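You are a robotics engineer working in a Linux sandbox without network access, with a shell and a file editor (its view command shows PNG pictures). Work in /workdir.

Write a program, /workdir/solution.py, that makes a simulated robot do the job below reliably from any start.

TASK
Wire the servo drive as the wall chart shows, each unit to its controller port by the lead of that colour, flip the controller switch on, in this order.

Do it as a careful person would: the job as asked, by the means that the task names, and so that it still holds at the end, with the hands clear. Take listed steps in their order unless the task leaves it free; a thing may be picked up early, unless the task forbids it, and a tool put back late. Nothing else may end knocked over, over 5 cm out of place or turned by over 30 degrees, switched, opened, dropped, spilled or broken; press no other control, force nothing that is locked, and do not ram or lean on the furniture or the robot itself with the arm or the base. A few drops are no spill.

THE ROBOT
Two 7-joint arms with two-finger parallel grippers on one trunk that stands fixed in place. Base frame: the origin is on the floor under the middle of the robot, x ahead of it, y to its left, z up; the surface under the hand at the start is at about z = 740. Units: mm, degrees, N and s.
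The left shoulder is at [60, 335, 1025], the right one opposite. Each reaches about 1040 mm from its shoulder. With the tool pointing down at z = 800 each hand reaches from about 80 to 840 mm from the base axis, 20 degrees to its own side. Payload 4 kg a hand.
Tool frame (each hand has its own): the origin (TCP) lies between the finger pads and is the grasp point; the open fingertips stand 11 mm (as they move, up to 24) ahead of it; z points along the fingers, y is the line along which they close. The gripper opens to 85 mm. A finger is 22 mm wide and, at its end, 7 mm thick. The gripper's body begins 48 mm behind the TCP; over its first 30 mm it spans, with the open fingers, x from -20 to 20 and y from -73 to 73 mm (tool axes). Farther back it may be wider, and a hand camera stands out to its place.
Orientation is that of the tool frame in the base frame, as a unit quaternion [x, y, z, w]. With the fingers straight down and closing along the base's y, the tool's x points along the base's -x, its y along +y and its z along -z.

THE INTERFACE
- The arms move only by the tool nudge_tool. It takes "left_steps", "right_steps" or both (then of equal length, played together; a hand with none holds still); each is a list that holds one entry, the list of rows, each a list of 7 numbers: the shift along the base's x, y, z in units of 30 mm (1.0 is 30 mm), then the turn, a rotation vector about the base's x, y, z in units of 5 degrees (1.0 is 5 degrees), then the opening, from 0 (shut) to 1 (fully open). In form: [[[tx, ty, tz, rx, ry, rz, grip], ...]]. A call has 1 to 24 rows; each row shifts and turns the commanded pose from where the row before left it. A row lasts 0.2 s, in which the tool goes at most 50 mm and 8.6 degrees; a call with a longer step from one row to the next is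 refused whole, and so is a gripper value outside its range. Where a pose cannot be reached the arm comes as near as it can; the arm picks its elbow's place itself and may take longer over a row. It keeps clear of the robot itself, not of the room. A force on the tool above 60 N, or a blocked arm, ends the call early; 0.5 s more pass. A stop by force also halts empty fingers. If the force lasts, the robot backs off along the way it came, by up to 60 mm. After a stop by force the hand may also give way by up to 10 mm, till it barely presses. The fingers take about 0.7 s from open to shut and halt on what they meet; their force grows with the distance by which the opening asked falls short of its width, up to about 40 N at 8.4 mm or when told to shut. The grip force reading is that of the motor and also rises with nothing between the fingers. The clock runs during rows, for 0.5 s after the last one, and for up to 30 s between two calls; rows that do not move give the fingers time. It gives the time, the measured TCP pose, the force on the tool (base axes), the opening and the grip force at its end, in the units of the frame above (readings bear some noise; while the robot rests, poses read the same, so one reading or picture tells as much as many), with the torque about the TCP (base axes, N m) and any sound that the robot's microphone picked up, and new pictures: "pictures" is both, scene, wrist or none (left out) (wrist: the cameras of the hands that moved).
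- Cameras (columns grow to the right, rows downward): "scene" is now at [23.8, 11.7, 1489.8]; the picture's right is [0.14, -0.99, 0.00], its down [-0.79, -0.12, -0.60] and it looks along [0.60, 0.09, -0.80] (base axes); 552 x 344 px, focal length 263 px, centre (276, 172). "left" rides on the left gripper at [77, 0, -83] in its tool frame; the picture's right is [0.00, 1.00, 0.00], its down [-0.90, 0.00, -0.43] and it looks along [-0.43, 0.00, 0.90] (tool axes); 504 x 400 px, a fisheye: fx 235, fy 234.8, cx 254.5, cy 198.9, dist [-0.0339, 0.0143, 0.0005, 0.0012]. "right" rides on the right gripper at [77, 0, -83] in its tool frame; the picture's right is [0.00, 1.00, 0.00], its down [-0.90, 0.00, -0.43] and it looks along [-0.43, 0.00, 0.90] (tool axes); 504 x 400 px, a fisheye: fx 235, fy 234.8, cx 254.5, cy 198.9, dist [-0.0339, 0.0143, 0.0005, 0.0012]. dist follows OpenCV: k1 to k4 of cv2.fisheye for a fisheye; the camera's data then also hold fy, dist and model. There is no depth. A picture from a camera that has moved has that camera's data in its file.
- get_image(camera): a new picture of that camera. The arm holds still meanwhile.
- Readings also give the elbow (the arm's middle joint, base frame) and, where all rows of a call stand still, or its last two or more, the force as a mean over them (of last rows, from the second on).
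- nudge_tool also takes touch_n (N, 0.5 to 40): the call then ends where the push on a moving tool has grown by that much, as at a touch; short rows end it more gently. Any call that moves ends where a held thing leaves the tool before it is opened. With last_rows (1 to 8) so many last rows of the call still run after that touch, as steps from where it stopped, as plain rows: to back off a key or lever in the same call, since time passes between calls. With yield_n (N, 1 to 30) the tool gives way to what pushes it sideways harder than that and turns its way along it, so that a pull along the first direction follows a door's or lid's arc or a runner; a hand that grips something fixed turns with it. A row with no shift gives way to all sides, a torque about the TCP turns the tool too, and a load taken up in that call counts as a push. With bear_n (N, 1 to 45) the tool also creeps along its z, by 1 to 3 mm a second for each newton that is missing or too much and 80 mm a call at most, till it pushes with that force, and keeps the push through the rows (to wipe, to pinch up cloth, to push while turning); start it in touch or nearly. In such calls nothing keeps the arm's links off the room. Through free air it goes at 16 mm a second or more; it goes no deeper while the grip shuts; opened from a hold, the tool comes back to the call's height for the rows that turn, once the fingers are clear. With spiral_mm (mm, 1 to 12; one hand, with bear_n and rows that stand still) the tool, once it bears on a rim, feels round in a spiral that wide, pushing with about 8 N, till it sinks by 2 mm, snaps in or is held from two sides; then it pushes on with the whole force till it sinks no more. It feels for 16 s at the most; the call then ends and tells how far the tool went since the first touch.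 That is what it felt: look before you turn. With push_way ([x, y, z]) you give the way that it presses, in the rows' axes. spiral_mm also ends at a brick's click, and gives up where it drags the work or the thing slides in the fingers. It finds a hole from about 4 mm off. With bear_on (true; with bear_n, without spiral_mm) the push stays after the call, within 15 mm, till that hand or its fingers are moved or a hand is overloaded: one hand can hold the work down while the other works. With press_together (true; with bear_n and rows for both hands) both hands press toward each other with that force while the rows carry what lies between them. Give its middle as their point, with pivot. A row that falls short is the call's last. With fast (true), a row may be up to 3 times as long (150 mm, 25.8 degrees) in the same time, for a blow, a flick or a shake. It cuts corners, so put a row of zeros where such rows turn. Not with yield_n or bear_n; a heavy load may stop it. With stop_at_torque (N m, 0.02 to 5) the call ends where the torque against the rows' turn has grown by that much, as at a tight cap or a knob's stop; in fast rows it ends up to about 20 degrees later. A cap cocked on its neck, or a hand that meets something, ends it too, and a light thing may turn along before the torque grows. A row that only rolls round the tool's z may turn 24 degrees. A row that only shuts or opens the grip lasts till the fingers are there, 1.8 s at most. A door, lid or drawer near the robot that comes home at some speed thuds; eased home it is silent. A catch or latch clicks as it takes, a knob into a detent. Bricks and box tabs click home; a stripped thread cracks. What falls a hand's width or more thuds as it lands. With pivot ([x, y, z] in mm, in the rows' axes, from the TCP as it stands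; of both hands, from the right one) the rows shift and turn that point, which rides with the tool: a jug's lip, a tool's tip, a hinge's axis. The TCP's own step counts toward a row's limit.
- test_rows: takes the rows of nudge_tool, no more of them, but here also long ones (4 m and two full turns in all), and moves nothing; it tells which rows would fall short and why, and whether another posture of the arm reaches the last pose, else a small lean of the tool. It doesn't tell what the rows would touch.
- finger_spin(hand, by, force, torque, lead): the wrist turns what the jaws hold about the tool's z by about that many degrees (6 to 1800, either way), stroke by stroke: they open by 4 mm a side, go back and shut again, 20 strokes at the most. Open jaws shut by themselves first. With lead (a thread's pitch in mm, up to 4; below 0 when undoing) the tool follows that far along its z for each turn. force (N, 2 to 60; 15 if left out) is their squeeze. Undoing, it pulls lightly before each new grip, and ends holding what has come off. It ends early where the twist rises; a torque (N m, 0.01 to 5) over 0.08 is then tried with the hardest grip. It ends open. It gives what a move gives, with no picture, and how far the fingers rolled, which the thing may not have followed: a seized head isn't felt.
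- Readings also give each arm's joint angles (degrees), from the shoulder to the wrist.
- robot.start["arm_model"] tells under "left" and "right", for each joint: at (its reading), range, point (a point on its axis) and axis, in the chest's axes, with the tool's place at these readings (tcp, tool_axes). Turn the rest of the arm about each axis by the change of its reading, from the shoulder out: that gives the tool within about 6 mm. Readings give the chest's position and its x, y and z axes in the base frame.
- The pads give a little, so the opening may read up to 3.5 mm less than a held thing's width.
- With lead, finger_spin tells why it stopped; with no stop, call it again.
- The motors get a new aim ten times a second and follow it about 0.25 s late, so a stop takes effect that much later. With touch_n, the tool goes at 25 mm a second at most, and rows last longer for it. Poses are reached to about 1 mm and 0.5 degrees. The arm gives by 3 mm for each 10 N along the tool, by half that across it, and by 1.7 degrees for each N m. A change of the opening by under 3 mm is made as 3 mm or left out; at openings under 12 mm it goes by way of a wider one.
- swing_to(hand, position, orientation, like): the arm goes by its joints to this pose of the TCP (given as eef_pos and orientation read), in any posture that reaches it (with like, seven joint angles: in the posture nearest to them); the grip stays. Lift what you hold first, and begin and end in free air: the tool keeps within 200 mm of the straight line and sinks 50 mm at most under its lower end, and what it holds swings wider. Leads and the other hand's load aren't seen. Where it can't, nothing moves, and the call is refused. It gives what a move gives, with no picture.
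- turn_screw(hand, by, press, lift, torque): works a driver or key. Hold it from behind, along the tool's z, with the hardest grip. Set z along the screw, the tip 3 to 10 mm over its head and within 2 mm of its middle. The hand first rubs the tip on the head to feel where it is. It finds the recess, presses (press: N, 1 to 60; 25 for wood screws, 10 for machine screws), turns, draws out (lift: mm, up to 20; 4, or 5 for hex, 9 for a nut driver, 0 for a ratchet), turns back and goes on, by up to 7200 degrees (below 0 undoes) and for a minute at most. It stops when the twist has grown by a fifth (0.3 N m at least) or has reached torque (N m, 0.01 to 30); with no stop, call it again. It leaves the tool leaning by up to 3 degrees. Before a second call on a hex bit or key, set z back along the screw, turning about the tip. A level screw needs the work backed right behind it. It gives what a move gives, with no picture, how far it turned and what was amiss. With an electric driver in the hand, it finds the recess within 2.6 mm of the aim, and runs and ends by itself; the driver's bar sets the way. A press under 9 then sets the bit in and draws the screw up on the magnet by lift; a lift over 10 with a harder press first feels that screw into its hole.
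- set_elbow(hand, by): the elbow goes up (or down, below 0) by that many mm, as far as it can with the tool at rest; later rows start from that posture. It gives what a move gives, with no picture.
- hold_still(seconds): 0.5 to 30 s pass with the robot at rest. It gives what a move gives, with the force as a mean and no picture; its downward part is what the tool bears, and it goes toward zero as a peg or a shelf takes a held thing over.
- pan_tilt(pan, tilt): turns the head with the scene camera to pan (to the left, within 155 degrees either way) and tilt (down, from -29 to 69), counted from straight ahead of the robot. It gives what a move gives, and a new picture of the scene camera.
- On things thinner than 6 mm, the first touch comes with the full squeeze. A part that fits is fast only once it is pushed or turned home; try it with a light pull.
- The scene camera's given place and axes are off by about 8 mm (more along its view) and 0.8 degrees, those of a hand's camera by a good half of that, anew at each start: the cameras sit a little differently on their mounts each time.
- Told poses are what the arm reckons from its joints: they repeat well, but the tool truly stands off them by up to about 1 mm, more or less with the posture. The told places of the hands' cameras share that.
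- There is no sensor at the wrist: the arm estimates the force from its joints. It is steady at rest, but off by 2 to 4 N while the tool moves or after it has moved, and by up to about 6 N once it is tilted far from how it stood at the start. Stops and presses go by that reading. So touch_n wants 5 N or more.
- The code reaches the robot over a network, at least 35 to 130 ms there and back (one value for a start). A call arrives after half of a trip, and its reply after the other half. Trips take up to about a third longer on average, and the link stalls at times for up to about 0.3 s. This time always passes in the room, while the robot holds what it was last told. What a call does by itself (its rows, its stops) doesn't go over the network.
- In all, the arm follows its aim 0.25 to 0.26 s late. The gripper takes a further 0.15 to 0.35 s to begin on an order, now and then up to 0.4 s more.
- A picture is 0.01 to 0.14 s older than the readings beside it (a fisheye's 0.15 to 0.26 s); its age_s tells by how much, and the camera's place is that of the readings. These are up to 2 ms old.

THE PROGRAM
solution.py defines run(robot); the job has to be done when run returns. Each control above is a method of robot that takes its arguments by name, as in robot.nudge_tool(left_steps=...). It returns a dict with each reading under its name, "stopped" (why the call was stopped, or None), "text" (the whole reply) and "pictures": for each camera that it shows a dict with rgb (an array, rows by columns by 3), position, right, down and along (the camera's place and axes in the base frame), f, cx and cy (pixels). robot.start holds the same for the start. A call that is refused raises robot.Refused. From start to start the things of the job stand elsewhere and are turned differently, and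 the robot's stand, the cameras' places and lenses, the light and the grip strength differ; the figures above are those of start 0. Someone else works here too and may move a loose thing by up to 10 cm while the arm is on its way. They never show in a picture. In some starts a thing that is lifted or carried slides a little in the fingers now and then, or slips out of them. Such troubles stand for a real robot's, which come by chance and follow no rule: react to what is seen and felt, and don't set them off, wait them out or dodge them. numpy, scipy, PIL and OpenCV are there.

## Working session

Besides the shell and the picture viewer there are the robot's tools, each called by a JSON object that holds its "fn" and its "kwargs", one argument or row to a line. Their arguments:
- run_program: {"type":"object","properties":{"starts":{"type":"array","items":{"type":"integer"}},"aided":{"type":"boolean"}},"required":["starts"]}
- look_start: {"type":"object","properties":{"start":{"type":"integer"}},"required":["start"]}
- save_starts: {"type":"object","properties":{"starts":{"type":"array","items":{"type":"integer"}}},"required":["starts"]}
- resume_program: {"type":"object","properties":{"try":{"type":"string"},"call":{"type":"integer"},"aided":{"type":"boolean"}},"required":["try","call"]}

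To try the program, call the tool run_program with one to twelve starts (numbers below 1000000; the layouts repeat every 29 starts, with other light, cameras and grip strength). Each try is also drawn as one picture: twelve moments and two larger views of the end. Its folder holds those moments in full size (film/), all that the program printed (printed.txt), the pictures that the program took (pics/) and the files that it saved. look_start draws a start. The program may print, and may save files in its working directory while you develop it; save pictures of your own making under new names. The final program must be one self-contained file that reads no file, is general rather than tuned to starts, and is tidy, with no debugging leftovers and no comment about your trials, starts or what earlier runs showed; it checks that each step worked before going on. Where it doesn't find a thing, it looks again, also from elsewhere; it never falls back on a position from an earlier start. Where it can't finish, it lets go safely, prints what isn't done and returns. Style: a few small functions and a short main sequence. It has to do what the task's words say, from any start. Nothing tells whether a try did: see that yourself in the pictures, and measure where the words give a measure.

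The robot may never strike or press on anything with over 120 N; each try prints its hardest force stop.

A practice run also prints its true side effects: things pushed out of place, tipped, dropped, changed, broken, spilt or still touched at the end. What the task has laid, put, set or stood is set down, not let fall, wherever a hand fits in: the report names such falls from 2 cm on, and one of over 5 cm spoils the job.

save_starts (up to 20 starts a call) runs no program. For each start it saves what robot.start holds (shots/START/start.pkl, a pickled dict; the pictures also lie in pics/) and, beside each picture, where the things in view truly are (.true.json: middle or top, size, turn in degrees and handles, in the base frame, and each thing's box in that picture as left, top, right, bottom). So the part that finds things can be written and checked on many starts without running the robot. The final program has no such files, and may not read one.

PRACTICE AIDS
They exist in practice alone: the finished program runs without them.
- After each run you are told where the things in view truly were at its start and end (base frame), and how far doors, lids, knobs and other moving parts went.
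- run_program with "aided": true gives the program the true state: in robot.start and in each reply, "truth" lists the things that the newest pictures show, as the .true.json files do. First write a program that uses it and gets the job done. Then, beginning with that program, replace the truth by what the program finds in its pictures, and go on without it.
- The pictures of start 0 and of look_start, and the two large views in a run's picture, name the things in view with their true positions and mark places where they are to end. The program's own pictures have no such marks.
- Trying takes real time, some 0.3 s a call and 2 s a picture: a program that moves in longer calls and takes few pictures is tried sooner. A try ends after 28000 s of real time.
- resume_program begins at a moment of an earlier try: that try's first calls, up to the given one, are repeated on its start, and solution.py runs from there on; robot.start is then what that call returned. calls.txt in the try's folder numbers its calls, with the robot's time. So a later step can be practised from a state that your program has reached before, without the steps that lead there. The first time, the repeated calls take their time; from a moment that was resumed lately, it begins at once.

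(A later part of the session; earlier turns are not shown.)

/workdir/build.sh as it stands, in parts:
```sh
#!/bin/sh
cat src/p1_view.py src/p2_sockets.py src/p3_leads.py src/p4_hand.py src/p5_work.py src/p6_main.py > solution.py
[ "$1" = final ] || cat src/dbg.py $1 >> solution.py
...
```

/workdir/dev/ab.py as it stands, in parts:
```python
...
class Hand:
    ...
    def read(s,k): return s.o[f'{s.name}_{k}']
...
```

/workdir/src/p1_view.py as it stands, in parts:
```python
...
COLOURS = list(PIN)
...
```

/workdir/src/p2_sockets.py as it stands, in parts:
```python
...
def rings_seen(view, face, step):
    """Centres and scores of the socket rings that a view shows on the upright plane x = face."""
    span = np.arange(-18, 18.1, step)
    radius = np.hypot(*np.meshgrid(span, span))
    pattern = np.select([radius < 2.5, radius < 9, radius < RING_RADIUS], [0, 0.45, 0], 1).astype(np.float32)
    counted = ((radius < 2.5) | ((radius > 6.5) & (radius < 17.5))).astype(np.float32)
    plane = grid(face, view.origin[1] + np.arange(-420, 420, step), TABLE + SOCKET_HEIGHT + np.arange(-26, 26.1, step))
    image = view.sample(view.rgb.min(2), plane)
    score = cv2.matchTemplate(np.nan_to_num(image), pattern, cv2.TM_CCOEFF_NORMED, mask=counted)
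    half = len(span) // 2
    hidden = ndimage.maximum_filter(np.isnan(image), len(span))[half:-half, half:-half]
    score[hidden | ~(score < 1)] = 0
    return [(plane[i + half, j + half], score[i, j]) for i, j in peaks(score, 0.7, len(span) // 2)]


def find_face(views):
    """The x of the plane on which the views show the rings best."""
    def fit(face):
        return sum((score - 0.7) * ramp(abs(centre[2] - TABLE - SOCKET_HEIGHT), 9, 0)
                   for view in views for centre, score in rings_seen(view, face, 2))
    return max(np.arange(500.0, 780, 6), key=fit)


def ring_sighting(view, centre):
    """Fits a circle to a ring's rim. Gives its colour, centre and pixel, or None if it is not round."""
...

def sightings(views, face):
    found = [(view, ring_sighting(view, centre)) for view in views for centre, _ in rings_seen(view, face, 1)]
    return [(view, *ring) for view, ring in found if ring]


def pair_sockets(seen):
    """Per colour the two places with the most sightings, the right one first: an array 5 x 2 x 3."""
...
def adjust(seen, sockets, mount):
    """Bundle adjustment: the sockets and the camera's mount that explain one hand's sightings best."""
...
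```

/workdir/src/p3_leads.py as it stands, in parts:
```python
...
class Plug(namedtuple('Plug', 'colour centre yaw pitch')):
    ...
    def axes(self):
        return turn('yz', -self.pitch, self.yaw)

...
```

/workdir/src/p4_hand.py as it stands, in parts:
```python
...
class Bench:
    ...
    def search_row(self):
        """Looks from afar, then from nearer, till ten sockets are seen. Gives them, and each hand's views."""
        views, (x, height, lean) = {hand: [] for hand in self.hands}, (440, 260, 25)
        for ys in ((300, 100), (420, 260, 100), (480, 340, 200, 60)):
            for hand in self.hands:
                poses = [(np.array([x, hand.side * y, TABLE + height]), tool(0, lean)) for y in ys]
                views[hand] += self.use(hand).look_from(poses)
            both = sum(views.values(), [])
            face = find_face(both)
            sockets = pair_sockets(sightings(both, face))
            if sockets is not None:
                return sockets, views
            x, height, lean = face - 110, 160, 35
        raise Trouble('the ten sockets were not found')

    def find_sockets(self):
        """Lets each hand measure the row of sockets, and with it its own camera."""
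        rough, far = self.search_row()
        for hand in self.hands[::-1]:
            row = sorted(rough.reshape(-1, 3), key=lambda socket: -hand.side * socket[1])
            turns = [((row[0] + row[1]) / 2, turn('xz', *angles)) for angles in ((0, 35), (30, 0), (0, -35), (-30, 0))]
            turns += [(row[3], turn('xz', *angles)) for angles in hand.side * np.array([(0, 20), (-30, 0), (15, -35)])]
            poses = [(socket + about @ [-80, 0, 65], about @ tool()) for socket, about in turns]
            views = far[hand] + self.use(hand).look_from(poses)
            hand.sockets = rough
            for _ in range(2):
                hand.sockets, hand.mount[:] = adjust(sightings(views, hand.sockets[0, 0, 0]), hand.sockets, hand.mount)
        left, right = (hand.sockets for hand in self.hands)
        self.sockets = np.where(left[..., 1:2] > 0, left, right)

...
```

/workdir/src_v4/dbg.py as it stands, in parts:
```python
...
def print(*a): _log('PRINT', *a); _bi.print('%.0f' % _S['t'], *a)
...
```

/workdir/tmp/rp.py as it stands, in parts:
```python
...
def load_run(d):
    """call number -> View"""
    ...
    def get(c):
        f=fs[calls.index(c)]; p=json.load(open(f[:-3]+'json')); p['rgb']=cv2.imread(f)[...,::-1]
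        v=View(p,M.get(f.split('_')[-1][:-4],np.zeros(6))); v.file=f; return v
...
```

{"fn": "run_program", "kwargs": {
  "starts": [125,126,127,128,130,131,132,134,137,139,140,141],
  "aided": false
}}

```text
start 125: the program ran to its end; ended at 1571 s after 1349 calls; force stops 0; side effects: none; picture: runs/020_start125/film.png
truly, at the start (base frame, mm): black lead middle [469.0, -92.0, 744.0]; black plug middle [574.0, -2.0, 748.0], turned -78.0 degrees; black plug middle [618.0, -112.0, 748.0], turned -78.0 degrees; yellow lead middle [470.0, 398.0, 743.0]; yellow plug middle [546.0, 520.0, 748.0], turned -55.0 degrees; yellow plug middle [610.0, 431.0, 748.0], turned -55.0 degrees; blue lead middle [381.0, 206.0, 743.0]; blue plug middle [504.0, 266.0, 747.0], turned -87.0 degrees; blue plug middle [506.0, 156.0, 747.0], turned -87.0 degrees; green lead middle [476.0, -93.0, 744.0]; green plug middle [605.0, -56.0, 747.0], turned -94.0 degrees; green plug middle [590.0, -164.0, 747.0], turned -97.0 degrees; red lead middle [479.0, 152.0, 743.0]; red plug middle [608.0, 191.0, 747.0], turned -97.0 degrees; red plug middle [593.0, 82.0, 747.0], turned -97.0 degrees; controller switch middle [715.0, 60.0, 848.0], turned to 0.0 degrees (shut 0.0, open 90.0)
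truly, at the end (base frame, mm): black lead middle [562.0, 217.0, 761.0]; black plug middle [677.0, 320.0, 786.0], turned -90.0 degrees; black plug middle [677.0, 200.0, 786.0], turned -90.0 degrees; yellow lead middle [571.0, 307.0, 764.0]; yellow plug middle [677.0, 455.0, 786.0], turned -90.0 degrees; yellow plug middle [677.0, 160.0, 786.0], turned -90.0 degrees; blue lead middle [560.0, 58.0, 763.0]; blue plug middle [668.0, 120.0, 786.0], turned -90.0 degrees; blue plug middle [668.0, -65.0, 786.0], turned -90.0 degrees; green lead middle [595.0, -31.0, 761.0]; green plug middle [667.0, -170.0, 786.0], turned -90.0 degrees; green plug middle [666.0, 80.0, 785.0], turned -89.0 degrees; red lead middle [571.0, -104.0, 760.0]; red plug middle [667.0, 40.0, 786.0], turned -90.0 degrees; red plug middle [667.0, -252.0, 785.0], turned -90.0 degrees; controller switch middle [715.0, 60.0, 848.0], turned to 90.0 degrees (shut 0.0, open 90.0)
truly, parts that move: controller switch turns from 0 (shut) to 90 (open) degrees: 0 at the start, 0 to 90 on the way, 90 at the end
207 Drawing a plug out by its cord: the black plug has no room round it.
207 Looking again: the black cord cannot be taken.
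245 Drawing a plug out by its cord: the black plug has no room round it.
245 Looking again: the black cord cannot be taken.
284 Drawing a plug out by its cord: the black plug has no room round it.
284 Looking again: the black cord cannot be taken.
323 Drawing a plug out by its cord: the black plug has no room round it.
331 Looking again: the fingers met something on their way down.
371 Drawing a plug out by its cord: the black plug has no room round it.
718 Drawing a plug out by its cord: the blue plug has no room round it.
926 Looking again: the blue plug did not go in.
1031 Drawing a plug out by its cord: the black plug has no room round it.

start 126: the program ran to its end; ended at 1295 s after 1049 calls; force stops 0; side effects: none; picture: runs/020_start126/film.png
truly, at the start (base frame, mm): black lead middle [391.0, -95.0, 743.0]; black plug middle [493.0, 6.0, 748.0], turned -68.0 degrees; black plug middle [534.0, -96.0, 748.0], turned -68.0 degrees; yellow lead middle [440.0, 278.0, 743.0]; yellow plug middle [566.0, 347.0, 748.0], turned -84.0 degrees; yellow plug middle [577.0, 237.0, 748.0], turned -84.0 degrees; blue lead middle [349.0, 148.0, 744.0]; blue plug middle [479.0, 112.0, 748.0], turned -131.0 degrees; blue plug middle [410.0, 26.0, 747.0], turned -129.0 degrees; green lead middle [356.0, -270.0, 743.0]; green plug middle [440.0, -166.0, 747.0], turned -63.0 degrees; green plug middle [490.0, -265.0, 747.0], turned -63.0 degrees; red lead middle [424.0, 109.0, 743.0]; red plug middle [544.0, 170.0, 747.0], turned -88.0 degrees; red plug middle [548.0, 60.0, 747.0], turned -88.0 degrees; controller switch middle [665.0, -40.0, 848.0], turned to 0.0 degrees (shut 0.0, open 90.0)
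truly, at the end (base frame, mm): black lead middle [498.0, 154.0, 760.0]; black plug middle [627.0, 220.0, 786.0], turned -90.0 degrees; black plug middle [627.0, 100.0, 786.0], turned -90.0 degrees; yellow lead middle [519.0, 208.0, 767.0]; yellow plug middle [627.0, 355.0, 786.0], turned -90.0 degrees; yellow plug middle [627.0, 60.0, 786.0], turned -90.0 degrees; blue lead middle [526.0, -54.0, 767.0]; blue plug middle [618.0, -165.0, 785.0], turned -90.0 degrees; blue plug middle [618.0, 20.0, 786.0], turned -90.0 degrees; green lead middle [511.0, -145.0, 759.0]; green plug middle [617.0, -20.0, 786.0], turned -90.0 degrees; green plug middle [617.0, -270.0, 785.0], turned -90.0 degrees; red lead middle [520.0, -204.0, 763.0]; red plug middle [617.0, -60.0, 786.0], turned -90.0 degrees; red plug middle [617.0, -352.0, 786.0], turned -90.0 degrees; controller switch middle [665.0, -40.0, 848.0], turned to 90.0 degrees (shut 0.0, open 90.0)
truly, parts that move: controller switch turns from 0 (shut) to 90 (open) degrees: 0 at the start, 0 to 90 on the way, 90 at the end
710 Drawing a plug out by its cord: the blue plug has no room round it.

start 127: the program ran to its end; ended at 1291 s after 1061 calls; force stops 0; side effects: none; picture: runs/020_start127/film.png
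truly, at the start (base frame, mm): black lead middle [447.0, -89.0, 743.0]; black plug middle [577.0, -31.0, 748.0], turned -92.0 degrees; black plug middle [582.0, -141.0, 748.0], turned -89.0 degrees; yellow lead middle [494.0, 449.0, 743.0]; yellow plug middle [628.0, 501.0, 748.0], turned -92.0 degrees; yellow plug middle [625.0, 391.0, 748.0], turned -92.0 degrees; blue lead middle [396.0, 95.0, 743.0]; blue plug middle [497.0, 186.0, 747.0], turned -71.0 degrees; blue plug middle [530.0, 81.0, 747.0], turned -73.0 degrees; green lead middle [414.0, -108.0, 744.0]; green plug middle [547.0, -89.0, 747.0], turned -107.0 degrees; green plug middle [516.0, -195.0, 747.0], turned -106.0 degrees; red lead middle [481.0, 85.0, 743.0]; red plug middle [610.0, 126.0, 747.0], turned -97.0 degrees; red plug middle [597.0, 17.0, 747.0], turned -97.0 degrees; controller switch middle [715.0, 10.0, 848.0], turned to 0.0 degrees (shut 0.0, open 90.0)
truly, at the end (base frame, mm): black lead middle [552.0, 191.0, 759.0]; black plug middle [677.0, 270.0, 786.0], turned -90.0 degrees; black plug middle [677.0, 150.0, 786.0], turned -90.0 degrees; yellow lead middle [570.0, 257.0, 766.0]; yellow plug middle [677.0, 405.0, 786.0], turned -90.0 degrees; yellow plug middle [677.0, 110.0, 786.0], turned -90.0 degrees; blue lead middle [552.0, -19.0, 762.0]; blue plug middle [668.0, 70.0, 786.0], turned -90.0 degrees; blue plug middle [668.0, -115.0, 786.0], turned -90.0 degrees; green lead middle [569.0, -118.0, 765.0]; green plug middle [667.0, 30.0, 785.0], turned -89.0 degrees; green plug middle [667.0, -220.0, 786.0], turned -90.0 degrees; red lead middle [569.0, -153.0, 766.0]; red plug middle [667.0, -10.0, 786.0], turned -90.0 degrees; red plug middle [667.0, -302.0, 785.0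], turned -90.0 degrees; controller switch middle [715.0, 10.0, 848.0], turned to 90.0 degrees (shut 0.0, open 90.0)
truly, parts that move: controller switch turns from 0 (shut) to 90 (open) degrees: 0 at the start, 0 to 90 on the way, 90 at the end
212 Drawing a plug out by its cord: the fingers met something on their way down.
481 Drawing a plug out by its cord: the red plug has no room round it.

start 128: the program ran to its end; ended at 1259 s after 993 calls; force stops 0; side effects: none; picture: runs/020_start128/film.png
truly, at the start (base frame, mm): black lead middle [457.0, -70.0, 743.0]; black plug middle [597.0, -39.0, 748.0], turned -100.0 degrees; black plug middle [578.0, -147.0, 748.0], turned -100.0 degrees; yellow lead middle [466.0, 464.0, 743.0]; yellow plug middle [608.0, 485.0, 748.0], turned -104.0 degrees; yellow plug middle [582.0, 379.0, 748.0], turned -104.0 degrees; blue lead middle [435.0, 292.0, 743.0]; blue plug middle [571.0, 289.0, 747.0], turned -115.0 degrees; blue plug middle [524.0, 189.0, 747.0], turned -115.0 degrees; green lead middle [381.0, -254.0, 742.0]; green plug middle [499.0, -191.0, 747.0], turned -86.0 degrees; green plug middle [506.0, -301.0, 747.0], turned -86.0 degrees; red lead middle [515.0, 157.0, 743.0]; red plug middle [641.0, 204.0, 747.0], turned -94.0 degrees; red plug middle [634.0, 95.0, 747.0], turned -94.0 degrees; controller switch middle [715.0, 10.0, 848.0], turned to 0.0 degrees (shut 0.0, open 90.0)
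truly, at the end (base frame, mm): black lead middle [549.0, 203.0, 760.0]; black plug middle [677.0, 270.0, 786.0], turned -90.0 degrees; black plug middle [677.0, 150.0, 786.0], turned -90.0 degrees; yellow lead middle [569.0, 257.0, 767.0]; yellow plug middle [677.0, 405.0, 786.0], turned -90.0 degrees; yellow plug middle [677.0, 110.0, 786.0], turned -90.0 degrees; blue lead middle [552.0, -18.0, 761.0]; blue plug middle [668.0, 70.0, 786.0], turned -90.0 degrees; blue plug middle [668.0, -115.0, 786.0], turned -90.0 degrees; green lead middle [569.0, -117.0, 764.0]; green plug middle [667.0, 30.0, 786.0], turned -90.0 degrees; green plug middle [667.0, -220.0, 786.0], turned -89.0 degrees; red lead middle [570.0, -152.0, 765.0]; red plug middle [667.0, -10.0, 786.0], turned -90.0 degrees; red plug middle [667.0, -302.0, 786.0], turned -90.0 degrees; controller switch middle [715.0, 10.0, 848.0], turned to 90.0 degrees (shut 0.0, open 90.0)
truly, parts that move: controller switch turns from 0 (shut) to 90 (open) degrees: 0 at the start, 0 to 90 on the way, 90 at the end
425 Drawing a plug out by its cord: the red plug has no room round it.

start 130: the program ran to its end; ended at 1897 s after 1610 calls; force stops 0; side effects: none; picture: runs/020_start130/film.png
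truly, at the start (base frame, mm): black lead middle [444.0, -213.0, 744.0]; black plug middle [568.0, -141.0, 748.0], turned -81.0 degrees; black plug middle [581.0, -251.0, 748.0], turned -85.0 degrees; yellow lead middle [452.0, 379.0, 743.0]; yellow plug middle [596.0, 372.0, 748.0], turned -115.0 degrees; yellow plug middle [549.0, 272.0, 748.0], turned -115.0 degrees; blue lead middle [425.0, 118.0, 743.0]; blue plug middle [548.0, 176.0, 747.0], turned -89.0 degrees; blue plug middle [550.0, 66.0, 747.0], turned -89.0 degrees; green lead middle [466.0, -328.0, 744.0]; green plug middle [600.0, -323.0, 747.0], turned -111.0 degrees; green plug middle [558.0, -425.0, 747.0], turned -111.0 degrees; red lead middle [504.0, -14.0, 743.0]; red plug middle [635.0, 13.0, 747.0], turned -103.0 degrees; red plug middle [611.0, -95.0, 747.0], turned -103.0 degrees; controller switch middle [715.0, -90.0, 848.0], turned to 0.0 degrees (shut 0.0, open 90.0)
truly, at the end (base frame, mm): black lead middle [553.0, 94.0, 761.0]; black plug middle [677.0, 170.0, 786.0], turned -90.0 degrees; black plug middle [677.0, 50.0, 786.0], turned -90.0 degrees; yellow lead middle [571.0, 158.0, 762.0]; yellow plug middle [677.0, 305.0, 786.0], turned -90.0 degrees; yellow plug middle [677.0, 10.0, 786.0], turned -90.0 degrees; blue lead middle [552.0, -123.0, 762.0]; blue plug middle [668.0, -30.0, 786.0], turned -90.0 degrees; blue plug middle [668.0, -215.0, 786.0], turned -90.0 degrees; green lead middle [563.0, -189.0, 760.0]; green plug middle [666.0, -70.0, 785.0], turned -91.0 degrees; green plug middle [667.0, -320.0, 785.0], turned -90.0 degrees; red lead middle [574.0, -253.0, 765.0]; red plug middle [667.0, -110.0, 786.0], turned -90.0 degrees; red plug middle [667.0, -402.0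, 786.0], turned -89.0 degrees; controller switch middle [715.0, -90.0, 848.0], turned to 90.0 degrees (shut 0.0, open 90.0)
truly, parts that move: controller switch turns from 0 (shut) to 90 (open) degrees: 0 at the start, 0 to 90 on the way, 90 at the end
207 Drawing a plug out by its cord: the black plug has no room round it.
264 Drawing a plug out by its cord: the black plug has no room round it.
477 Drawing a plug out by its cord: the green plug has no room round it.
541 Drawing a plug out by its cord: the fingers met something on their way down.
668 Drawing a plug out by its cord: the red plug has no room round it.
724 Drawing a plug out by its cord: the red plug has no room round it.
782 Drawing a plug out by its cord: the red plug has no room round it.
794 Looking again: the fingers met something on their way down.
914 Drawing a plug out by its cord: the red plug has no room round it.
1042 Drawing a plug out by its cord: the blue plug has no room round it.
1106 Drawing a plug out by its cord: the blue plug has no room round it.
1181 Drawing a plug out by its cord: the fingers did not close on the blue plug alone.
1190 Looking again: the fingers met something on their way down.
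1454 Drawing a plug out by its cord: the black plug has no room round it.

start 131: the program ran to its end; ended at 1412 s after 1124 calls; force stops 0; side effects: none; picture: runs/020_start131/film.png
truly, at the start (base frame, mm): black lead middle [406.0, 91.0, 744.0]; black plug middle [544.0, 127.0, 748.0], turned -98.0 degrees; black plug middle [529.0, 18.0, 748.0], turned -98.0 degrees; yellow lead middle [490.0, 518.0, 743.0]; yellow plug middle [632.0, 540.0, 748.0], turned -104.0 degrees; yellow plug middle [606.0, 434.0, 748.0], turned -104.0 degrees; blue lead middle [445.0, 250.0, 743.0]; blue plug middle [547.0, 339.0, 747.0], turned -73.0 degrees; blue plug middle [579.0, 234.0, 747.0], turned -73.0 degrees; green lead middle [498.0, -252.0, 743.0]; green plug middle [585.0, -150.0, 747.0], turned -65.0 degrees; green plug middle [632.0, -250.0, 747.0], turned -65.0 degrees; red lead middle [504.0, 126.0, 743.0]; red plug middle [633.0, 164.0, 747.0], turned -98.0 degrees; red plug middle [618.0, 55.0, 747.0], turned -98.0 degrees; controller switch middle [715.0, 60.0, 848.0], turned to 0.0 degrees (shut 0.0, open 90.0)
truly, at the end (base frame, mm): black lead middle [550.0, 248.0, 759.0]; black plug middle [677.0, 320.0, 786.0], turned -90.0 degrees; black plug middle [677.0, 200.0, 786.0], turned -90.0 degrees; yellow lead middle [570.0, 307.0, 766.0]; yellow plug middle [677.0, 455.0, 786.0], turned -90.0 degrees; yellow plug middle [677.0, 160.0, 786.0], turned -90.0 degrees; blue lead middle [552.0, 27.0, 762.0]; blue plug middle [668.0, 120.0, 786.0], turned -90.0 degrees; blue plug middle [668.0, -65.0, 786.0], turned -90.0 degrees; green lead middle [561.0, -44.0, 760.0]; green plug middle [667.0, 80.0, 786.0], turned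 -90.0 degrees; green plug middle [667.0, -170.0, 786.0], turned -90.0 degrees; red lead middle [569.0, -106.0, 765.0]; red plug middle [667.0, 40.0, 786.0], turned -91.0 degrees; red plug middle [667.0, -252.0, 786.0], turned -90.0 degrees; controller switch middle [715.0, 60.0, 848.0], turned to 90.0 degrees (shut 0.0, open 90.0)
truly, parts that move: controller switch turns from 0 (shut) to 90 (open) degrees: 0 at the start, 0 to 90 on the way, 90 at the end
505 Drawing a plug out by its cord: the green plug has no room round it.

start 132: the program ran to its end; ended at 1922 s after 1553 calls; force stops 0; side effects: none; picture: runs/020_start132/film.png
truly, at the start (base frame, mm): black lead middle [475.0, -260.0, 743.0]; black plug middle [581.0, -193.0, 748.0], turned -68.0 degrees; black plug middle [623.0, -294.0, 748.0], turned -68.0 degrees; yellow lead middle [463.0, 317.0, 743.0]; yellow plug middle [604.0, 296.0, 748.0], turned -121.0 degrees; yellow plug middle [548.0, 201.0, 748.0], turned -121.0 degrees; blue lead middle [470.0, 61.0, 744.0]; blue plug middle [591.0, 138.0, 747.0], turned -79.0 degrees; blue plug middle [593.0, 26.0, 747.0], turned -78.0 degrees; green lead middle [378.0, -359.0, 742.0]; green plug middle [449.0, -246.0, 747.0], turned -56.0 degrees; green plug middle [510.0, -338.0, 747.0], turned -56.0 degrees; red lead middle [486.0, -50.0, 744.0]; red plug middle [607.0, -19.0, 747.0], turned -101.0 degrees; red plug middle [606.0, -123.0, 747.0], turned -101.0 degrees; controller switch middle [715.0, -140.0, 848.0], turned to 0.0 degrees (shut 0.0, open 90.0)
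truly, at the end (base frame, mm): black lead middle [551.0, 71.0, 759.0]; black plug middle [677.0, 120.0, 786.0], turned -90.0 degrees; black plug middle [677.0, 0.0, 786.0], turned -90.0 degrees; yellow lead middle [570.0, 108.0, 766.0]; yellow plug middle [677.0, 255.0, 786.0], turned -90.0 degrees; yellow plug middle [677.0, -40.0, 786.0], turned -90.0 degrees; blue lead middle [552.0, -170.0, 761.0]; blue plug middle [668.0, -80.0, 786.0], turned -90.0 degrees; blue plug middle [668.0, -265.0, 785.0], turned -90.0 degrees; green lead middle [563.0, -253.0, 759.0]; green plug middle [667.0, -120.0, 786.0], turned -90.0 degrees; green plug middle [667.0, -370.0, 785.0], turned -90.0 degrees; red lead middle [572.0, -301.0, 762.0]; red plug middle [667.0, -160.0, 785.0], turned -90.0 degrees; red plug middle [667.0, -452.0, 785.0], turned -90.0 degrees; controller switch middle [715.0, -140.0, 848.0], turned to 90.0 degrees (shut 0.0, open 90.0)
truly, parts that move: controller switch turns from 0 (shut) to 90 (open) degrees: 0 at the start, 0 to 90 on the way, 90 at the end
127 Drawing a plug out by its cord: the black plug has no room round it.
655 Drawing a plug out by its cord: the red plug has no room round it.
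715 Drawing a plug out by its cord: the red plug has no room round it.
774 Drawing a plug out by its cord: the red plug has no room round it.
833 Drawing a plug out by its cord: the red plug has no room round it.
892 Drawing a plug out by its cord: the red plug has no room round it.
950 Drawing a plug out by its cord: the red plug has no room round it.
1610 Drawing a plug out by its cord: the red plug has no room round it.

start 134: the program ran to its end; ended at 98 s after 62 calls; force stops 0; side effects: none; picture: runs/020_start134/film.png
truly, at the start (base frame, mm): black lead middle [358.0, -104.0, 744.0]; black plug middle [493.0, -49.0, 748.0], turned -88.0 degrees; black plug middle [487.0, -156.0, 748.0], turned -86.0 degrees; yellow lead middle [356.0, 343.0, 743.0]; yellow plug middle [443.0, 442.0, 748.0], turned -54.0 degrees; yellow plug middle [507.0, 353.0, 748.0], turned -54.0 degrees; blue lead middle [320.0, 231.0, 743.0]; blue plug middle [438.0, 298.0, 747.0], turned -84.0 degrees; blue plug middle [449.0, 188.0, 747.0], turned -84.0 degrees; green lead middle [344.0, -286.0, 743.0]; green plug middle [463.0, -225.0, 747.0], turned -87.0 degrees; green plug middle [468.0, -335.0, 747.0], turned -87.0 degrees; red lead middle [366.0, -91.0, 744.0]; red plug middle [466.0, 1.0, 747.0], turned -71.0 degrees; red plug middle [499.0, -105.0, 747.0], turned -76.0 degrees; controller switch middle [615.0, 10.0, 848.0], turned to 0.0 degrees (shut 0.0, open 90.0)
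truly, at the end (base frame, mm): black lead middle [358.0, -104.0, 744.0]; black plug middle [493.0, -49.0, 748.0], turned -88.0 degrees; black plug middle [487.0, -156.0, 748.0], turned -86.0 degrees; yellow lead middle [356.0, 343.0, 743.0]; yellow plug middle [443.0, 442.0, 748.0], turned -54.0 degrees; yellow plug middle [507.0, 353.0, 748.0], turned -54.0 degrees; blue lead middle [320.0, 231.0, 743.0]; blue plug middle [438.0, 298.0, 747.0], turned -84.0 degrees; blue plug middle [449.0, 188.0, 747.0], turned -84.0 degrees; green lead middle [344.0, -286.0, 743.0]; green plug middle [463.0, -225.0, 747.0], turned -87.0 degrees; green plug middle [468.0, -335.0, 747.0], turned -87.0 degrees; red lead middle [366.0, -91.0, 744.0]; red plug middle [466.0, 1.0, 747.0], turned -71.0 degrees; red plug middle [499.0, -105.0, 747.0], turned -76.0 degrees; controller switch middle [615.0, 10.0, 848.0], turned to 0.0 degrees (shut 0.0, open 90.0)
truly, parts that move: controller switch turns from 0 (shut) to 90 (open) degrees: 0 at the start, 0 to 0 on the way, 0 at the end
82 Not done: the ten sockets were not found. Leads not wired: green, red, blue, black, yellow. The switch is not on.

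start 137: the program ran to its end; ended at 1444 s after 1100 calls; force stops 0; side effects: none; picture: runs/020_start137/film.png
truly, at the start (base frame, mm): black lead middle [476.0, -164.0, 743.0]; black plug middle [592.0, -80.0, 748.0], turned -77.0 degrees; black plug middle [617.0, -187.0, 748.0], turned -77.0 degrees; yellow lead middle [473.0, 352.0, 743.0]; yellow plug middle [593.0, 431.0, 748.0], turned -79.0 degrees; yellow plug middle [614.0, 322.0, 748.0], turned -79.0 degrees; blue lead middle [416.0, 199.0, 744.0]; blue plug middle [552.0, 210.0, 747.0], turned -110.0 degrees; blue plug middle [515.0, 106.0, 747.0], turned -109.0 degrees; green lead middle [415.0, -269.0, 744.0]; green plug middle [546.0, -241.0, 748.0], turned -99.0 degrees; green plug middle [522.0, -348.0, 747.0], turned -104.0 degrees; red lead middle [492.0, 96.0, 743.0]; red plug middle [625.0, 75.0, 747.0], turned -124.0 degrees; red plug middle [564.0, -17.0, 747.0], turned -124.0 degrees; controller switch middle [715.0, -40.0, 848.0], turned to 0.0 degrees (shut 0.0, open 90.0)
truly, at the end (base frame, mm): black lead middle [549.0, 154.0, 760.0]; black plug middle [677.0, 220.0, 786.0], turned -90.0 degrees; black plug middle [677.0, 100.0, 786.0], turned -90.0 degrees; yellow lead middle [569.0, 207.0, 767.0]; yellow plug middle [677.0, 355.0, 786.0], turned -90.0 degrees; yellow plug middle [677.0, 60.0, 786.0], turned -90.0 degrees; blue lead middle [552.0, -68.0, 761.0]; blue plug middle [668.0, 20.0, 786.0], turned -90.0 degrees; blue plug middle [668.0, -165.0, 786.0], turned -90.0 degrees; green lead middle [569.0, -167.0, 764.0]; green plug middle [667.0, -20.0, 786.0], turned -90.0 degrees; green plug middle [667.0, -270.0, 786.0], turned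 -90.0 degrees; red lead middle [570.0, -202.0, 766.0]; red plug middle [667.0, -60.0, 786.0], turned -90.0 degrees; red plug middle [667.0, -352.0, 786.0], turned -90.0 degrees; controller switch middle [715.0, -40.0, 848.0], turned to 90.0 degrees (shut 0.0, open 90.0)
truly, parts that move: controller switch turns from 0 (shut) to 90 (open) degrees: 0 at the start, 0 to 90 on the way, 90 at the end
964 Drawing a plug out by its cord: the fingers met something on their way down.

start 139: the program ran to its end; ended at 1925 s after 1571 calls; force stops 0; side effects: none; picture: runs/020_start139/film.png
truly, at the start (base frame, mm): black lead middle [434.0, -20.0, 744.0]; black plug middle [571.0, 21.0, 748.0], turned -94.0 degrees; black plug middle [560.0, -88.0, 748.0], turned -96.0 degrees; yellow lead middle [385.0, 433.0, 743.0]; yellow plug middle [511.0, 502.0, 748.0], turned -84.0 degrees; yellow plug middle [523.0, 393.0, 748.0], turned -84.0 degrees; blue lead middle [501.0, 201.0, 743.0]; blue plug middle [570.0, 318.0, 747.0], turned -54.0 degrees; blue plug middle [634.0, 229.0, 747.0], turned -54.0 degrees; green lead middle [358.0, -108.0, 742.0]; green plug middle [470.0, -35.0, 747.0], turned -84.0 degrees; green plug middle [487.0, -146.0, 747.0], turned -80.0 degrees; red lead middle [482.0, -3.0, 743.0]; red plug middle [581.0, 75.0, 747.0], turned -84.0 degrees; red plug middle [622.0, -37.0, 747.0], turned -82.0 degrees; controller switch middle [715.0, 60.0, 848.0], turned to 0.0 degrees (shut 0.0, open 90.0)
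truly, at the end (base frame, mm): black lead middle [549.0, 256.0, 760.0]; black plug middle [677.0, 320.0, 786.0], turned -90.0 degrees; black plug middle [677.0, 200.0, 786.0], turned -90.0 degrees; yellow lead middle [569.0, 308.0, 767.0]; yellow plug middle [677.0, 455.0, 786.0], turned -90.0 degrees; yellow plug middle [677.0, 160.0, 786.0], turned -90.0 degrees; blue lead middle [551.0, 29.0, 764.0]; blue plug middle [668.0, 120.0, 786.0], turned -90.0 degrees; blue plug middle [668.0, -65.0, 786.0], turned -90.0 degrees; green lead middle [604.0, -76.0, 770.0]; green plug middle [667.0, 80.0, 786.0], turned -90.0 degrees; green plug middle [667.0, -170.0, 785.0], turned -90.0 degrees; red lead middle [606.0, -114.0, 777.0]; red plug middle [667.0, 40.0, 785.0], turned -89.0 degrees; red plug middle [667.0, -252.0, 786.0], turned -90.0 degrees; controller switch middle [715.0, 60.0, 848.0], turned to 90.0 degrees (shut 0.0, open 90.0)
truly, parts that move: controller switch turns from 0 (shut) to 90 (open) degrees: 0 at the start, 0 to 90 on the way, 90 at the end
568 Drawing a plug out by its cord: the green plug has no room round it.
774 Drawing a plug out by its cord: the red plug has no room round it.
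1013 Drawing a plug out by its cord: the blue plug has no room round it.
1072 Drawing a plug out by its cord: the blue plug has no room round it.
1144 Looking again: the blue plug was held back or lost on the way.
1184 Drawing a plug out by its cord: the blue plug has no room round it.
1623 Drawing a plug out by its cord: the fingers met something on their way down.

start 140: the program ran to its end; ended at 1324 s after 1053 calls; force stops 0; side effects: none; picture: runs/020_start140/film.png
truly, at the start (base frame, mm): black lead middle [383.0, -53.0, 743.0]; black plug middle [518.0, -2.0, 748.0], turned -90.0 degrees; black plug middle [514.0, -112.0, 748.0], turned -98.0 degrees; yellow lead middle [341.0, 498.0, 743.0]; yellow plug middle [484.0, 512.0, 748.0], turned -107.0 degrees; yellow plug middle [452.0, 407.0, 748.0], turned -107.0 degrees; blue lead middle [260.0, 113.0, 741.0]; blue plug middle [363.0, 204.0, 747.0], turned -73.0 degrees; blue plug middle [392.0, 97.0, 747.0], turned -71.0 degrees; green lead middle [326.0, -175.0, 743.0]; green plug middle [458.0, -163.0, 747.0], turned -105.0 degrees; green plug middle [430.0, -255.0, 747.0], turned -111.0 degrees; red lead middle [369.0, 97.0, 743.0]; red plug middle [487.0, 160.0, 747.0], turned -86.0 degrees; red plug middle [495.0, 50.0, 747.0], turned -86.0 degrees; controller switch middle [615.0, 60.0, 848.0], turned to 0.0 degrees (shut 0.0, open 90.0)
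truly, at the end (base frame, mm): black lead middle [449.0, 251.0, 759.0]; black plug middle [577.0, 320.0, 786.0], turned -90.0 degrees; black plug middle [577.0, 200.0, 786.0], turned -90.0 degrees; yellow lead middle [469.0, 307.0, 767.0]; yellow plug middle [577.0, 455.0, 786.0], turned -90.0 degrees; yellow plug middle [577.0, 160.0, 786.0], turned -90.0 degrees; blue lead middle [452.0, 29.0, 761.0]; blue plug middle [568.0, 120.0, 786.0], turned -90.0 degrees; blue plug middle [568.0, -65.0, 786.0], turned -90.0 degrees; green lead middle [465.0, -60.0, 763.0]; green plug middle [567.0, 80.0, 786.0], turned -90.0 degrees; green plug middle [567.0, -170.0, 786.0], turned -90.0 degrees; red lead middle [473.0, -98.0, 761.0]; red plug middle [567.0, 40.0, 786.0], turned -90.0 degrees; red plug middle [567.0, -252.0, 786.0], turned -90.0 degrees; controller switch middle [615.0, 60.0, 848.0], turned to 90.0 degrees (shut 0.0, open 90.0)
truly, parts that move: controller switch turns from 0 (shut) to 90 (open) degrees: 0 at the start, 0 to 90 on the way, 90 at the end
213 Drawing a plug out by its cord: the black plug has no room round it.

start 141: the program ran to its end; ended at 2509 s after 2102 calls; force stops 0; side effects: none; picture: runs/020_start141/film.png
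truly, at the start (base frame, mm): black lead middle [383.0, -230.0, 744.0]; black plug middle [520.0, -195.0, 748.0], turned -95.0 degrees; black plug middle [509.0, -308.0, 748.0], turned -101.0 degrees; yellow lead middle [367.0, 97.0, 743.0]; yellow plug middle [461.0, 183.0, 748.0], turned -80.0 degrees; yellow plug middle [528.0, 77.0, 748.0], turned -79.0 degrees; blue lead middle [383.0, 91.0, 744.0]; blue plug middle [515.0, 129.0, 747.0], turned -97.0 degrees; blue plug middle [496.0, 20.0, 747.0], turned -98.0 degrees; green lead middle [281.0, -314.0, 743.0]; green plug middle [415.0, -326.0, 747.0], turned -117.0 degrees; green plug middle [361.0, -421.0, 747.0], turned -123.0 degrees; red lead middle [384.0, -224.0, 745.0]; red plug middle [493.0, -143.0, 747.0], turned -84.0 degrees; red plug middle [513.0, -256.0, 747.0], turned -76.0 degrees; controller switch middle [615.0, -140.0, 848.0], turned to 0.0 degrees (shut 0.0, open 90.0)
truly, at the end (base frame, mm): black lead middle [467.0, 49.0, 775.0]; black plug middle [577.0, 120.0, 786.0], turned -90.0 degrees; black plug middle [577.0, 0.0, 786.0], turned -90.0 degrees; yellow lead middle [471.0, 100.0, 789.0]; yellow plug middle [577.0, 255.0, 786.0], turned -90.0 degrees; yellow plug middle [577.0, -40.0, 786.0], turned -90.0 degrees; blue lead middle [454.0, -179.0, 764.0]; blue plug middle [568.0, -80.0, 786.0], turned -90.0 degrees; blue plug middle [569.0, -265.0, 786.0], turned -90.0 degrees; green lead middle [465.0, -261.0, 762.0]; green plug middle [567.0, -120.0, 786.0], turned -90.0 degrees; green plug middle [567.0, -370.0, 786.0], turned -90.0 degrees; red lead middle [473.0, -298.0, 761.0]; red plug middle [567.0, -160.0, 786.0], turned -90.0 degrees; red plug middle [567.0, -452.0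, 786.0], turned -90.0 degrees; controller switch middle [615.0, -140.0, 848.0], turned to 89.7 degrees (shut 0.0, open 90.0)
truly, parts that move: controller switch turns from 0 (shut) to 90 (open) degrees: 0 at the start, 0 to 90 on the way, 89.7 at the end
612 Drawing a plug out by its cord: the red plug has no room round it.
910 Drawing a plug out by its cord: the blue plug has no room round it.
976 Drawing a plug out by its cord: the blue plug has no room round it.
1034 Drawing a plug out by its cord: the blue plug has no room round it.
1093 Drawing a plug out by its cord: the blue plug has no room round it.
1154 Drawing a plug out by its cord: the blue plug has no room round it.
1212 Drawing a plug out by its cord: the blue plug has no room round it.
1425 Drawing a plug out by its cord: the yellow plug has no room round it.
1481 Drawing a plug out by its cord: the yellow plug has no room round it.
1609 Drawing a plug out by its cord: the yellow plug has no room round it.
1666 Drawing a plug out by its cord: the yellow plug has no room round it.
1736 Drawing a plug out by its cord: the fingers met something on their way down.
1799 Drawing a plug out by its cord: the fingers met something on their way down.
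2000 Drawing a plug out by its cord: the blue plug has no room round it.
2057 Drawing a plug out by its cord: the blue plug has no room round it.
2115 Drawing a plug out by its cord: the blue plug has no room round it.
```

```bash
cd /workdir && cat > tmp/t2.py <<'E'
exec(open('tmp/ds.py').read())
r='runs/020_start134'; calls,get=load_run(r); V=[get(c) for c in calls]; print(len(V))
for n in (4,10,len(V)):
    f=find_face(V[:n]); S=sightings(V[:n],f); print(n,f)
    for c in COLOURS: print(' ',c,sorted(int(s[2][1]) for s in S if s[1]==c))
for v in V: print(v.origin,[(int(c[1]),int(c[2]),round(float(s),2),(ring_sighting(v,c) or ['-'])[0]) for c,s in rings_seen(v,583,1)])
cv2.imwrite('tmp/a.png',np.vstack([np.hstack([V[k].data['rgb'][:260,:,::-1] for k in ks]) for ks in ((0,2),(4,7),(5,9))]))
E
python3 tmp/t2.py
```

```text
18
4 590.0
  green [-222, -219, 31, 31]
  red [-306, -303, -8, -8]
  blue [-115, -113, 71, 72]
  black [152, 272]
  yellow [112]
10 590.0
  green [-222, -222, -219, -218, -216, 31, 31, 33, 35]
  red [-307, -306, -303, -302, -299, -8, -8, -6, -5]
  blue [-115, -114, -113, -111, -110, 71, 72, 74, 75]
  black [152, 154, 272, 275]
  yellow [112, 114, 114]
18 590.0
  green [-223, -222, -222, -219, -219, -218, -217, -216, -216, 31, 31, 33, 33, 34, 34, 35]
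  red [-308, -307, -306, -303, -303, -302, -300, -299, -298, -8, -8, -7, -6, -5, -5, -5]
  blue [-115, -115, -114, -113, -112, -111, -111, -110, -110, 71, 72, 73, 74, 75, 75]
  black [152, 154, 154, 155, 272, 275, 275]
  yellow [112, 114, 114, 114, 115]
[ 334.9  300.3 1042. ] []
[ 335.2  100.1 1041.1] []
[ 336.6 -300.5 1043.4] [(-302, 792, 0.9, 'red'), (-118, 792, 0.89, 'blue'), (-221, 792, 0.86, 'green'), (-16, 792, 0.85, 'red'), (22, 792, 0.8, 'green'), (61, 791, 0.79, 'blue')]
[ 336.4 -100.2 1042.5] [(-115, 792, 0.9, 'blue'), (-301, 792, 0.9, 'red'), (-11, 792, 0.88, 'red'), (145, 792, 0.87, 'black'), (27, 792, 0.86, 'green'), (67, 792, 0.86, 'blue'), (-219, 792, 0.85, 'green'), (262, 792, 0.83, 'black'), (106, 792, 0.83, 'yellow')]
[369.1 419.3 922.2] []
[368.9 259.7 922.1] [(415, 778, 0.77, 'yellow')]
[369.1 101.  921.4] [(282, 778, 0.79, 'black'), (422, 778, 0.73, 'yellow')]
[ 370.9 -418.3  925.2] [(-303, 789, 0.92, 'red'), (-120, 789, 0.88, 'blue'), (-222, 789, 0.85, 'green'), (-19, 788, 0.85, 'red')]
[ 370.6 -260.2  923.5] [(-301, 790, 0.91, 'red'), (-116, 789, 0.91, 'blue'), (-13, 789, 0.89, 'red'), (25, 789, 0.88, 'green'), (-219, 790, 0.87, 'green'), (64, 789, 0.87, 'blue'), (140, 789, 0.82, 'black'), (102, 789, 0.77, 'yellow')]
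[ 370.7 -101.   923.4] [(-114, 790, 0.92, 'blue'), (-301, 790, 0.9, 'red'), (-10, 790, 0.9, 'red'), (69, 790, 0.89, 'blue'), (147, 790, 0.89, 'black'), (29, 790, 0.89, 'green'), (-218, 790, 0.87, 'green'), (263, 790, 0.87, 'black'), (108, 790, 0.86, 'yellow')]
[369.4 480.1 922.6] []
[369.7 339.  921.2] []
[368.7 201.3 922.8] [(417, 778, 0.81, 'yellow')]
[369.2  60.3 921.7] [(283, 778, 0.85, 'black'), (159, 778, 0.76, 'black'), (117, 778, 0.75, 'yellow')]
[ 370.9 -478.6  925.1] [(-304, 789, 0.92, 'red'), (-122, 789, 0.87, 'blue'), (-224, 789, 0.86, 'green')]
[ 370.9 -340.   923.8] [(-302, 790, 0.93, 'red'), (-118, 789, 0.9, 'blue'), (-221, 790, 0.88, 'green'), (-16, 789, 0.87, 'red'), (22, 789, 0.84, 'green'), (61, 789, 0.82, 'blue')]
[ 371.1 -200.5  924.1] [(-300, 790, 0.92, 'red'), (-218, 790, 0.9, 'green'), (-114, 790, 0.9, 'blue'), (-11, 790, 0.88, 'red'), (66, 789, 0.88, 'blue'), (27, 789, 0.88, 'green'), (143, 789, 0.87, 'black'), (105, 789, 0.81, 'yellow')]
[370.4 -60.7 924.3] [(-113, 790, 0.92, 'blue'), (69, 790, 0.91, 'blue'), (-300, 790, 0.9, 'red'), (-9, 790, 0.9, 'red'), (30, 790, 0.9, 'green'), (147, 790, 0.89, 'black'), (108, 790, 0.89, 'yellow'), (264, 790, 0.87, 'black'), (-218, 791, 0.86, 'green')]
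```

View /workdir/tmp/a.png

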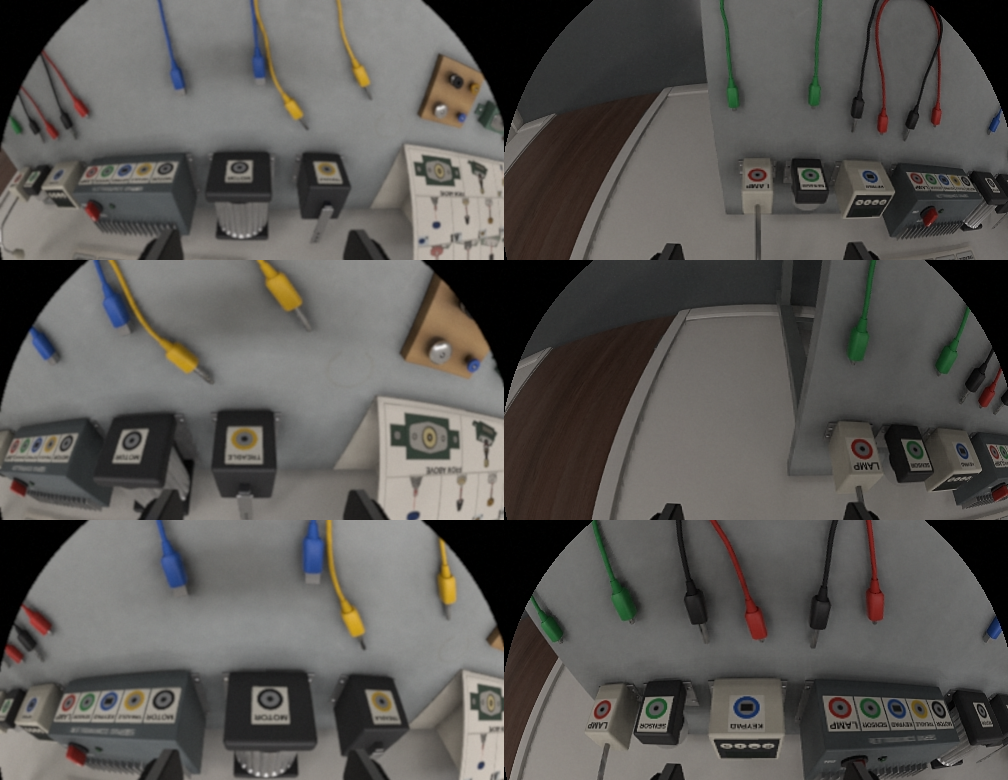

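```bash
cd /workdir && python3 - <<'E'
def sub(f,a,b):
    f='src/'+f; s=open(f).read(); assert s.count(a)==1,(f,a,s.count(a)); open(f,'w').write(s.replace(a,b))
sub('p2_sockets.py','np.arange(-26, 26.1, step)','np.arange(-34, 34.1, step)')
sub('p2_sockets.py','''def sightings(views, face):
''','''def sightings(views):
    """The rings in the views of one camera."""
    face = find_face(views)
''')
sub('p4_hand.py','''            both = sum(views.values(), [])
            face = find_face(both)
            sockets = pair_sockets(sightings(both, face))
            if sockets is not None:
                return sockets, views
            x, height, lean = face - 110, 160, 35
''','''            sockets = pair_sockets([ring for hand in self.hands for ring in sightings(views[hand])])
            if sockets is not None:
                return sockets, views
            x, height, lean = find_face(sum(views.values(), [])) - 110, 160, 35
''')
sub('p4_hand.py','adjust(sightings(views, hand.sockets[0, 0, 0]), hand.sockets, hand.mount)','adjust(sightings(views), hand.sockets, hand.mount)')
E
./build.sh; cat > tmp/ev5.py <<'E'
import os; os.environ['OMP_NUM_THREADS']=os.environ['OPENBLAS_NUM_THREADS']='1'
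exec(open('tmp/ds.py').read()); cv2.setNumThreads(1)
from multiprocessing import Pool
REL=np.array([[-230,20],[-312,-20],[-124.5,60],[140,260],[100,395.]])
def job(a):
    r,noise=a; t=time.time(); calls,get=load_run(r); L=open(r+'/log.txt').read(); st=int(r[-3:]); rng=np.random.default_rng(st)
    m=re.search(r'(\d+) +[\d.]+ +MOUNT',L); end=int(m[1]) if m else 9999
    sw=[t for f in glob.glob(f'shots/{st%29}/**/*.true.json',recursive=True) for d in [json.load(open(f))] for t in (d if isinstance(d,list) else d['things']) if 'switch' in t['name']][0]['centre']
    T=np.stack(np.broadcast_arrays(sw[0]-32,sw[1]+REL,786),-1); V={}
    for h in('left','right'):
        mount=np.zeros(6); d=rng.normal(0,1,6)*[3,3,6,.4,.4,.4]*noise; V[h]=[]
        for v in (get(c) for c in calls if c<=end):
            if h in v.file:
                v.mount=mount; v.origin=v.origin+v.axes@d[:3]; v.axes=v.axes@Rotation.from_rotvec(np.radians(d[3:])).as_matrix(); V[h].append(v)
    rough=pair_sockets([s for h in V for s in sightings(V[h][:2])]); s='%d n%s '%(st,noise)
    if rough is None:
        s+='RETRY '; rough=pair_sockets([s for h in V for s in sightings(V[h])])
        if rough is None: return s+'FAIL'
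    E=rough-T; s+='rough dx %.0f..%.0f |dy| %.0f '%(E[...,0].min(),E[...,0].max(),abs(E[...,1]).max())
    for h in V:
        S=rough
        for _ in range(2): seen=sightings(V[h]); S,V[h][0].mount[:]=adjust(seen,S,V[h][0].mount)
        own=T[...,1]>-100 if h=='left' else T[...,1]<100
        s+='| %s n%d dx %.1f dy %.1f m%s '%(h[0],len(seen),(S-T)[0,0,0],abs((S-T)[...,1][own]).max(),V[h][0].mount)
    return s+'%.0fs'%(time.time()-t)
J=[('runs/020_start134',0),('runs/018_start107',0)]+[(r,n) for n in (0,1.5) for r in sorted(glob.glob('runs/020_*'))[:7 if n==0 else 12] if r[-3:]!='134']
with Pool(2) as pool:
    for s in pool.imap(job,J): print(s,flush=True)
E
timeout 570 python3 tmp/ev5.py
```

```text
1019 solution.py
134 n0 rough dx -11..7 |dy| 6 | l n62 dx -4.2 dy 3.8 m[-0.4  6.8 -0.4  0.1 -0.3 -0.4] | r n59 dx 2.5 dy 4.4 m[-0.1 -0.8  1.3  0.3  0.6  0.2] 37s
107 n0 RETRY FAIL
125 n0 rough dx -9..-3 |dy| 3 | l n27 dx 0.2 dy 0.8 m[-1.6 -2.8  0.8 -0.4 -0.  -0.4] | r n19 dx -1.9 dy 1.4 m[ 0.2  1.9 -0.1 -0.2 -0.1 -0.1] 32s
126 n0 rough dx -7..5 |dy| 12 | l n26 dx 0.5 dy 1.9 m[ 3.5  2.  -1.2 -0.3  0.5  0. ] | r n26 dx -1.4 dy 2.4 m[ 0.3 -0.9 -8.7  0.2 -0.2 -0.2] 33s
127 n0 rough dx -3..3 |dy| 6 | l n26 dx -1.8 dy 3.1 m[ 0.1 -2.7 -0.5 -0.4 -0.5 -0.5] | r n20 dx -2.3 dy 1.0 m[ 2.5 -0.4  3.9  0.3 -0.1 -0.2] 33s
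128 n0 rough dx 3..9 |dy| 5 | l n26 dx 1.5 dy 1.4 m[0.5 0.9 8.2 0.1 0.1 0.1] | r n24 dx 1.7 dy 0.8 m[-1.6 -4.9  7.4 -0.2 -0.1  0. ] 33s
130 n0 rough dx -3..15 |dy| 3 | l n24 dx 2.5 dy 2.0 m[ 4.3  1.   6.9 -0.3  0.  -0.2] | r n27 dx 1.9 dy 0.7 m[-1.8 -1.1 -8.6  0.7  0.3  0.1] 34s
131 n0 rough dx -9..-9 |dy| 6 | l n27 dx -0.5 dy 2.4 m[ 1.2  3.4  7.3 -0.4 -0.2  0.1] | r n22 dx 0.8 dy 2.3 m[ 2.8 -0.7 -6.1 -0.5  0.3  0.5] 33s
132 n0 rough dx -3..3 |dy| 6 | l n22 dx 0.5 dy 0.4 m[ 0.9 -1.3 -5.1 -0.2  0.1  0.1] | r n28 dx -0.6 dy 2.6 m[ 0.5  1.3 -3.5 -0.1  0.5  0.6] 33s
125 n1.5 rough dx -15..-9 |dy| 17 | l n27 dx -2.0 dy 1.2 m[ 9.4  7.3  1.6 -0.2  0.5  0. ] | r n19 dx -1.7 dy 1.2 m[3.5 8.  8.5 0.3 0.9 0.7] 34s
126 n1.5 rough dx -7..-7 |dy| 17 | l n26 dx 0.6 dy 2.1 m[  2.9   1.5 -22.   -0.8   1.3  -0.3] | r n26 dx -1.2 dy 2.4 m[-3.7  1.2 -8.8 -0.1  0.5  1.2] 36s
127 n1.5 rough dx -15..-3 |dy| 18 | l n27 dx -4.0 dy 2.2 m[ 8.2  3.5 -5.2 -0.2  0.3 -1.4] | r n20 dx -3.1 dy 0.7 m[-2.3  4.6  6.5  0.7 -0.4 -0. ] 36s
128 n1.5 rough dx -15..15 |dy| 14 | l n26 dx 1.2 dy 1.8 m[-1.5  8.  15.3 -0.2 -0.8  0.3] | r n24 dx 1.7 dy 1.0 m[ -5.8 -10.2   8.5  -0.6  -0.9  -0.9] 36s
130 n1.5 rough dx -3..15 |dy| 9 | l n24 dx 3.9 dy 2.4 m[ 3.  -2.1 13.8 -0.4  0.  -1.1] | r n27 dx 2.1 dy 0.8 m[-2.2 -1.6  1.7  0.7  0.6  0.2] 36s
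131 n1.5 rough dx -3..3 |dy| 24 | l n27 dx 0.7 dy 2.4 m[ 0.7 -1.2 13.2 -0.1 -1.3 -0.5] | r n22 dx 0.9 dy 2.1 m[ 3.9 -4.1 -5.3 -0.5  0.1  1.3] 36s
132 n1.5 rough dx -15..9 |dy| 11 | l n22 dx 1.6 dy 0.9 m[-0.7 -1.7  9.4 -0.1 -0.4  0.8] | r n28 dx -0.6 dy 2.5 m[-2.   5.7  6.8 -0.6  1.5  1. ] 35s
137 n1.5 rough dx -27..-15 |dy| 14 | l n17 dx -1.7 dy 1.6 m[ 4.4  5.1  3.9 -0.5  0.2  0.4] | r n25 dx 2.0 dy 1.7 m[-3.2  8.4 10.4 -1.  -0.5  0.5] 34s
139 n1.5 rough dx -21..-3 |dy| 3 | l n26 dx -0.3 dy 2.1 m[ 3.1  7.   4.2  0.5 -0.4 -0.6] | r n21 dx -1.1 dy 2.4 m[-0.3 10.2 19.3 -0.3 -0.2 -0.5] 35s
140 n1.5 rough dx -5..7 |dy| 19 | l n26 dx -0.3 dy 0.7 m[ 9.8 -7.6  6.3 -1.5  0.8 -0.4] | r n22 dx -2.6 dy 1.5 m[ 2.4  6.2  0.1  1.8 -0.6  0.1] 35s
141 n1.5 rough dx 13..13 |dy| 15 | l n39 dx 0.8 dy 1.0 m[ 3.2 -5.1 -2.3  0.1  1.   0.4] | r n52 dx 0.2 dy 2.5 m[-0.7 -5.8  3.   0.7 -0.3  0.2] 46s
```

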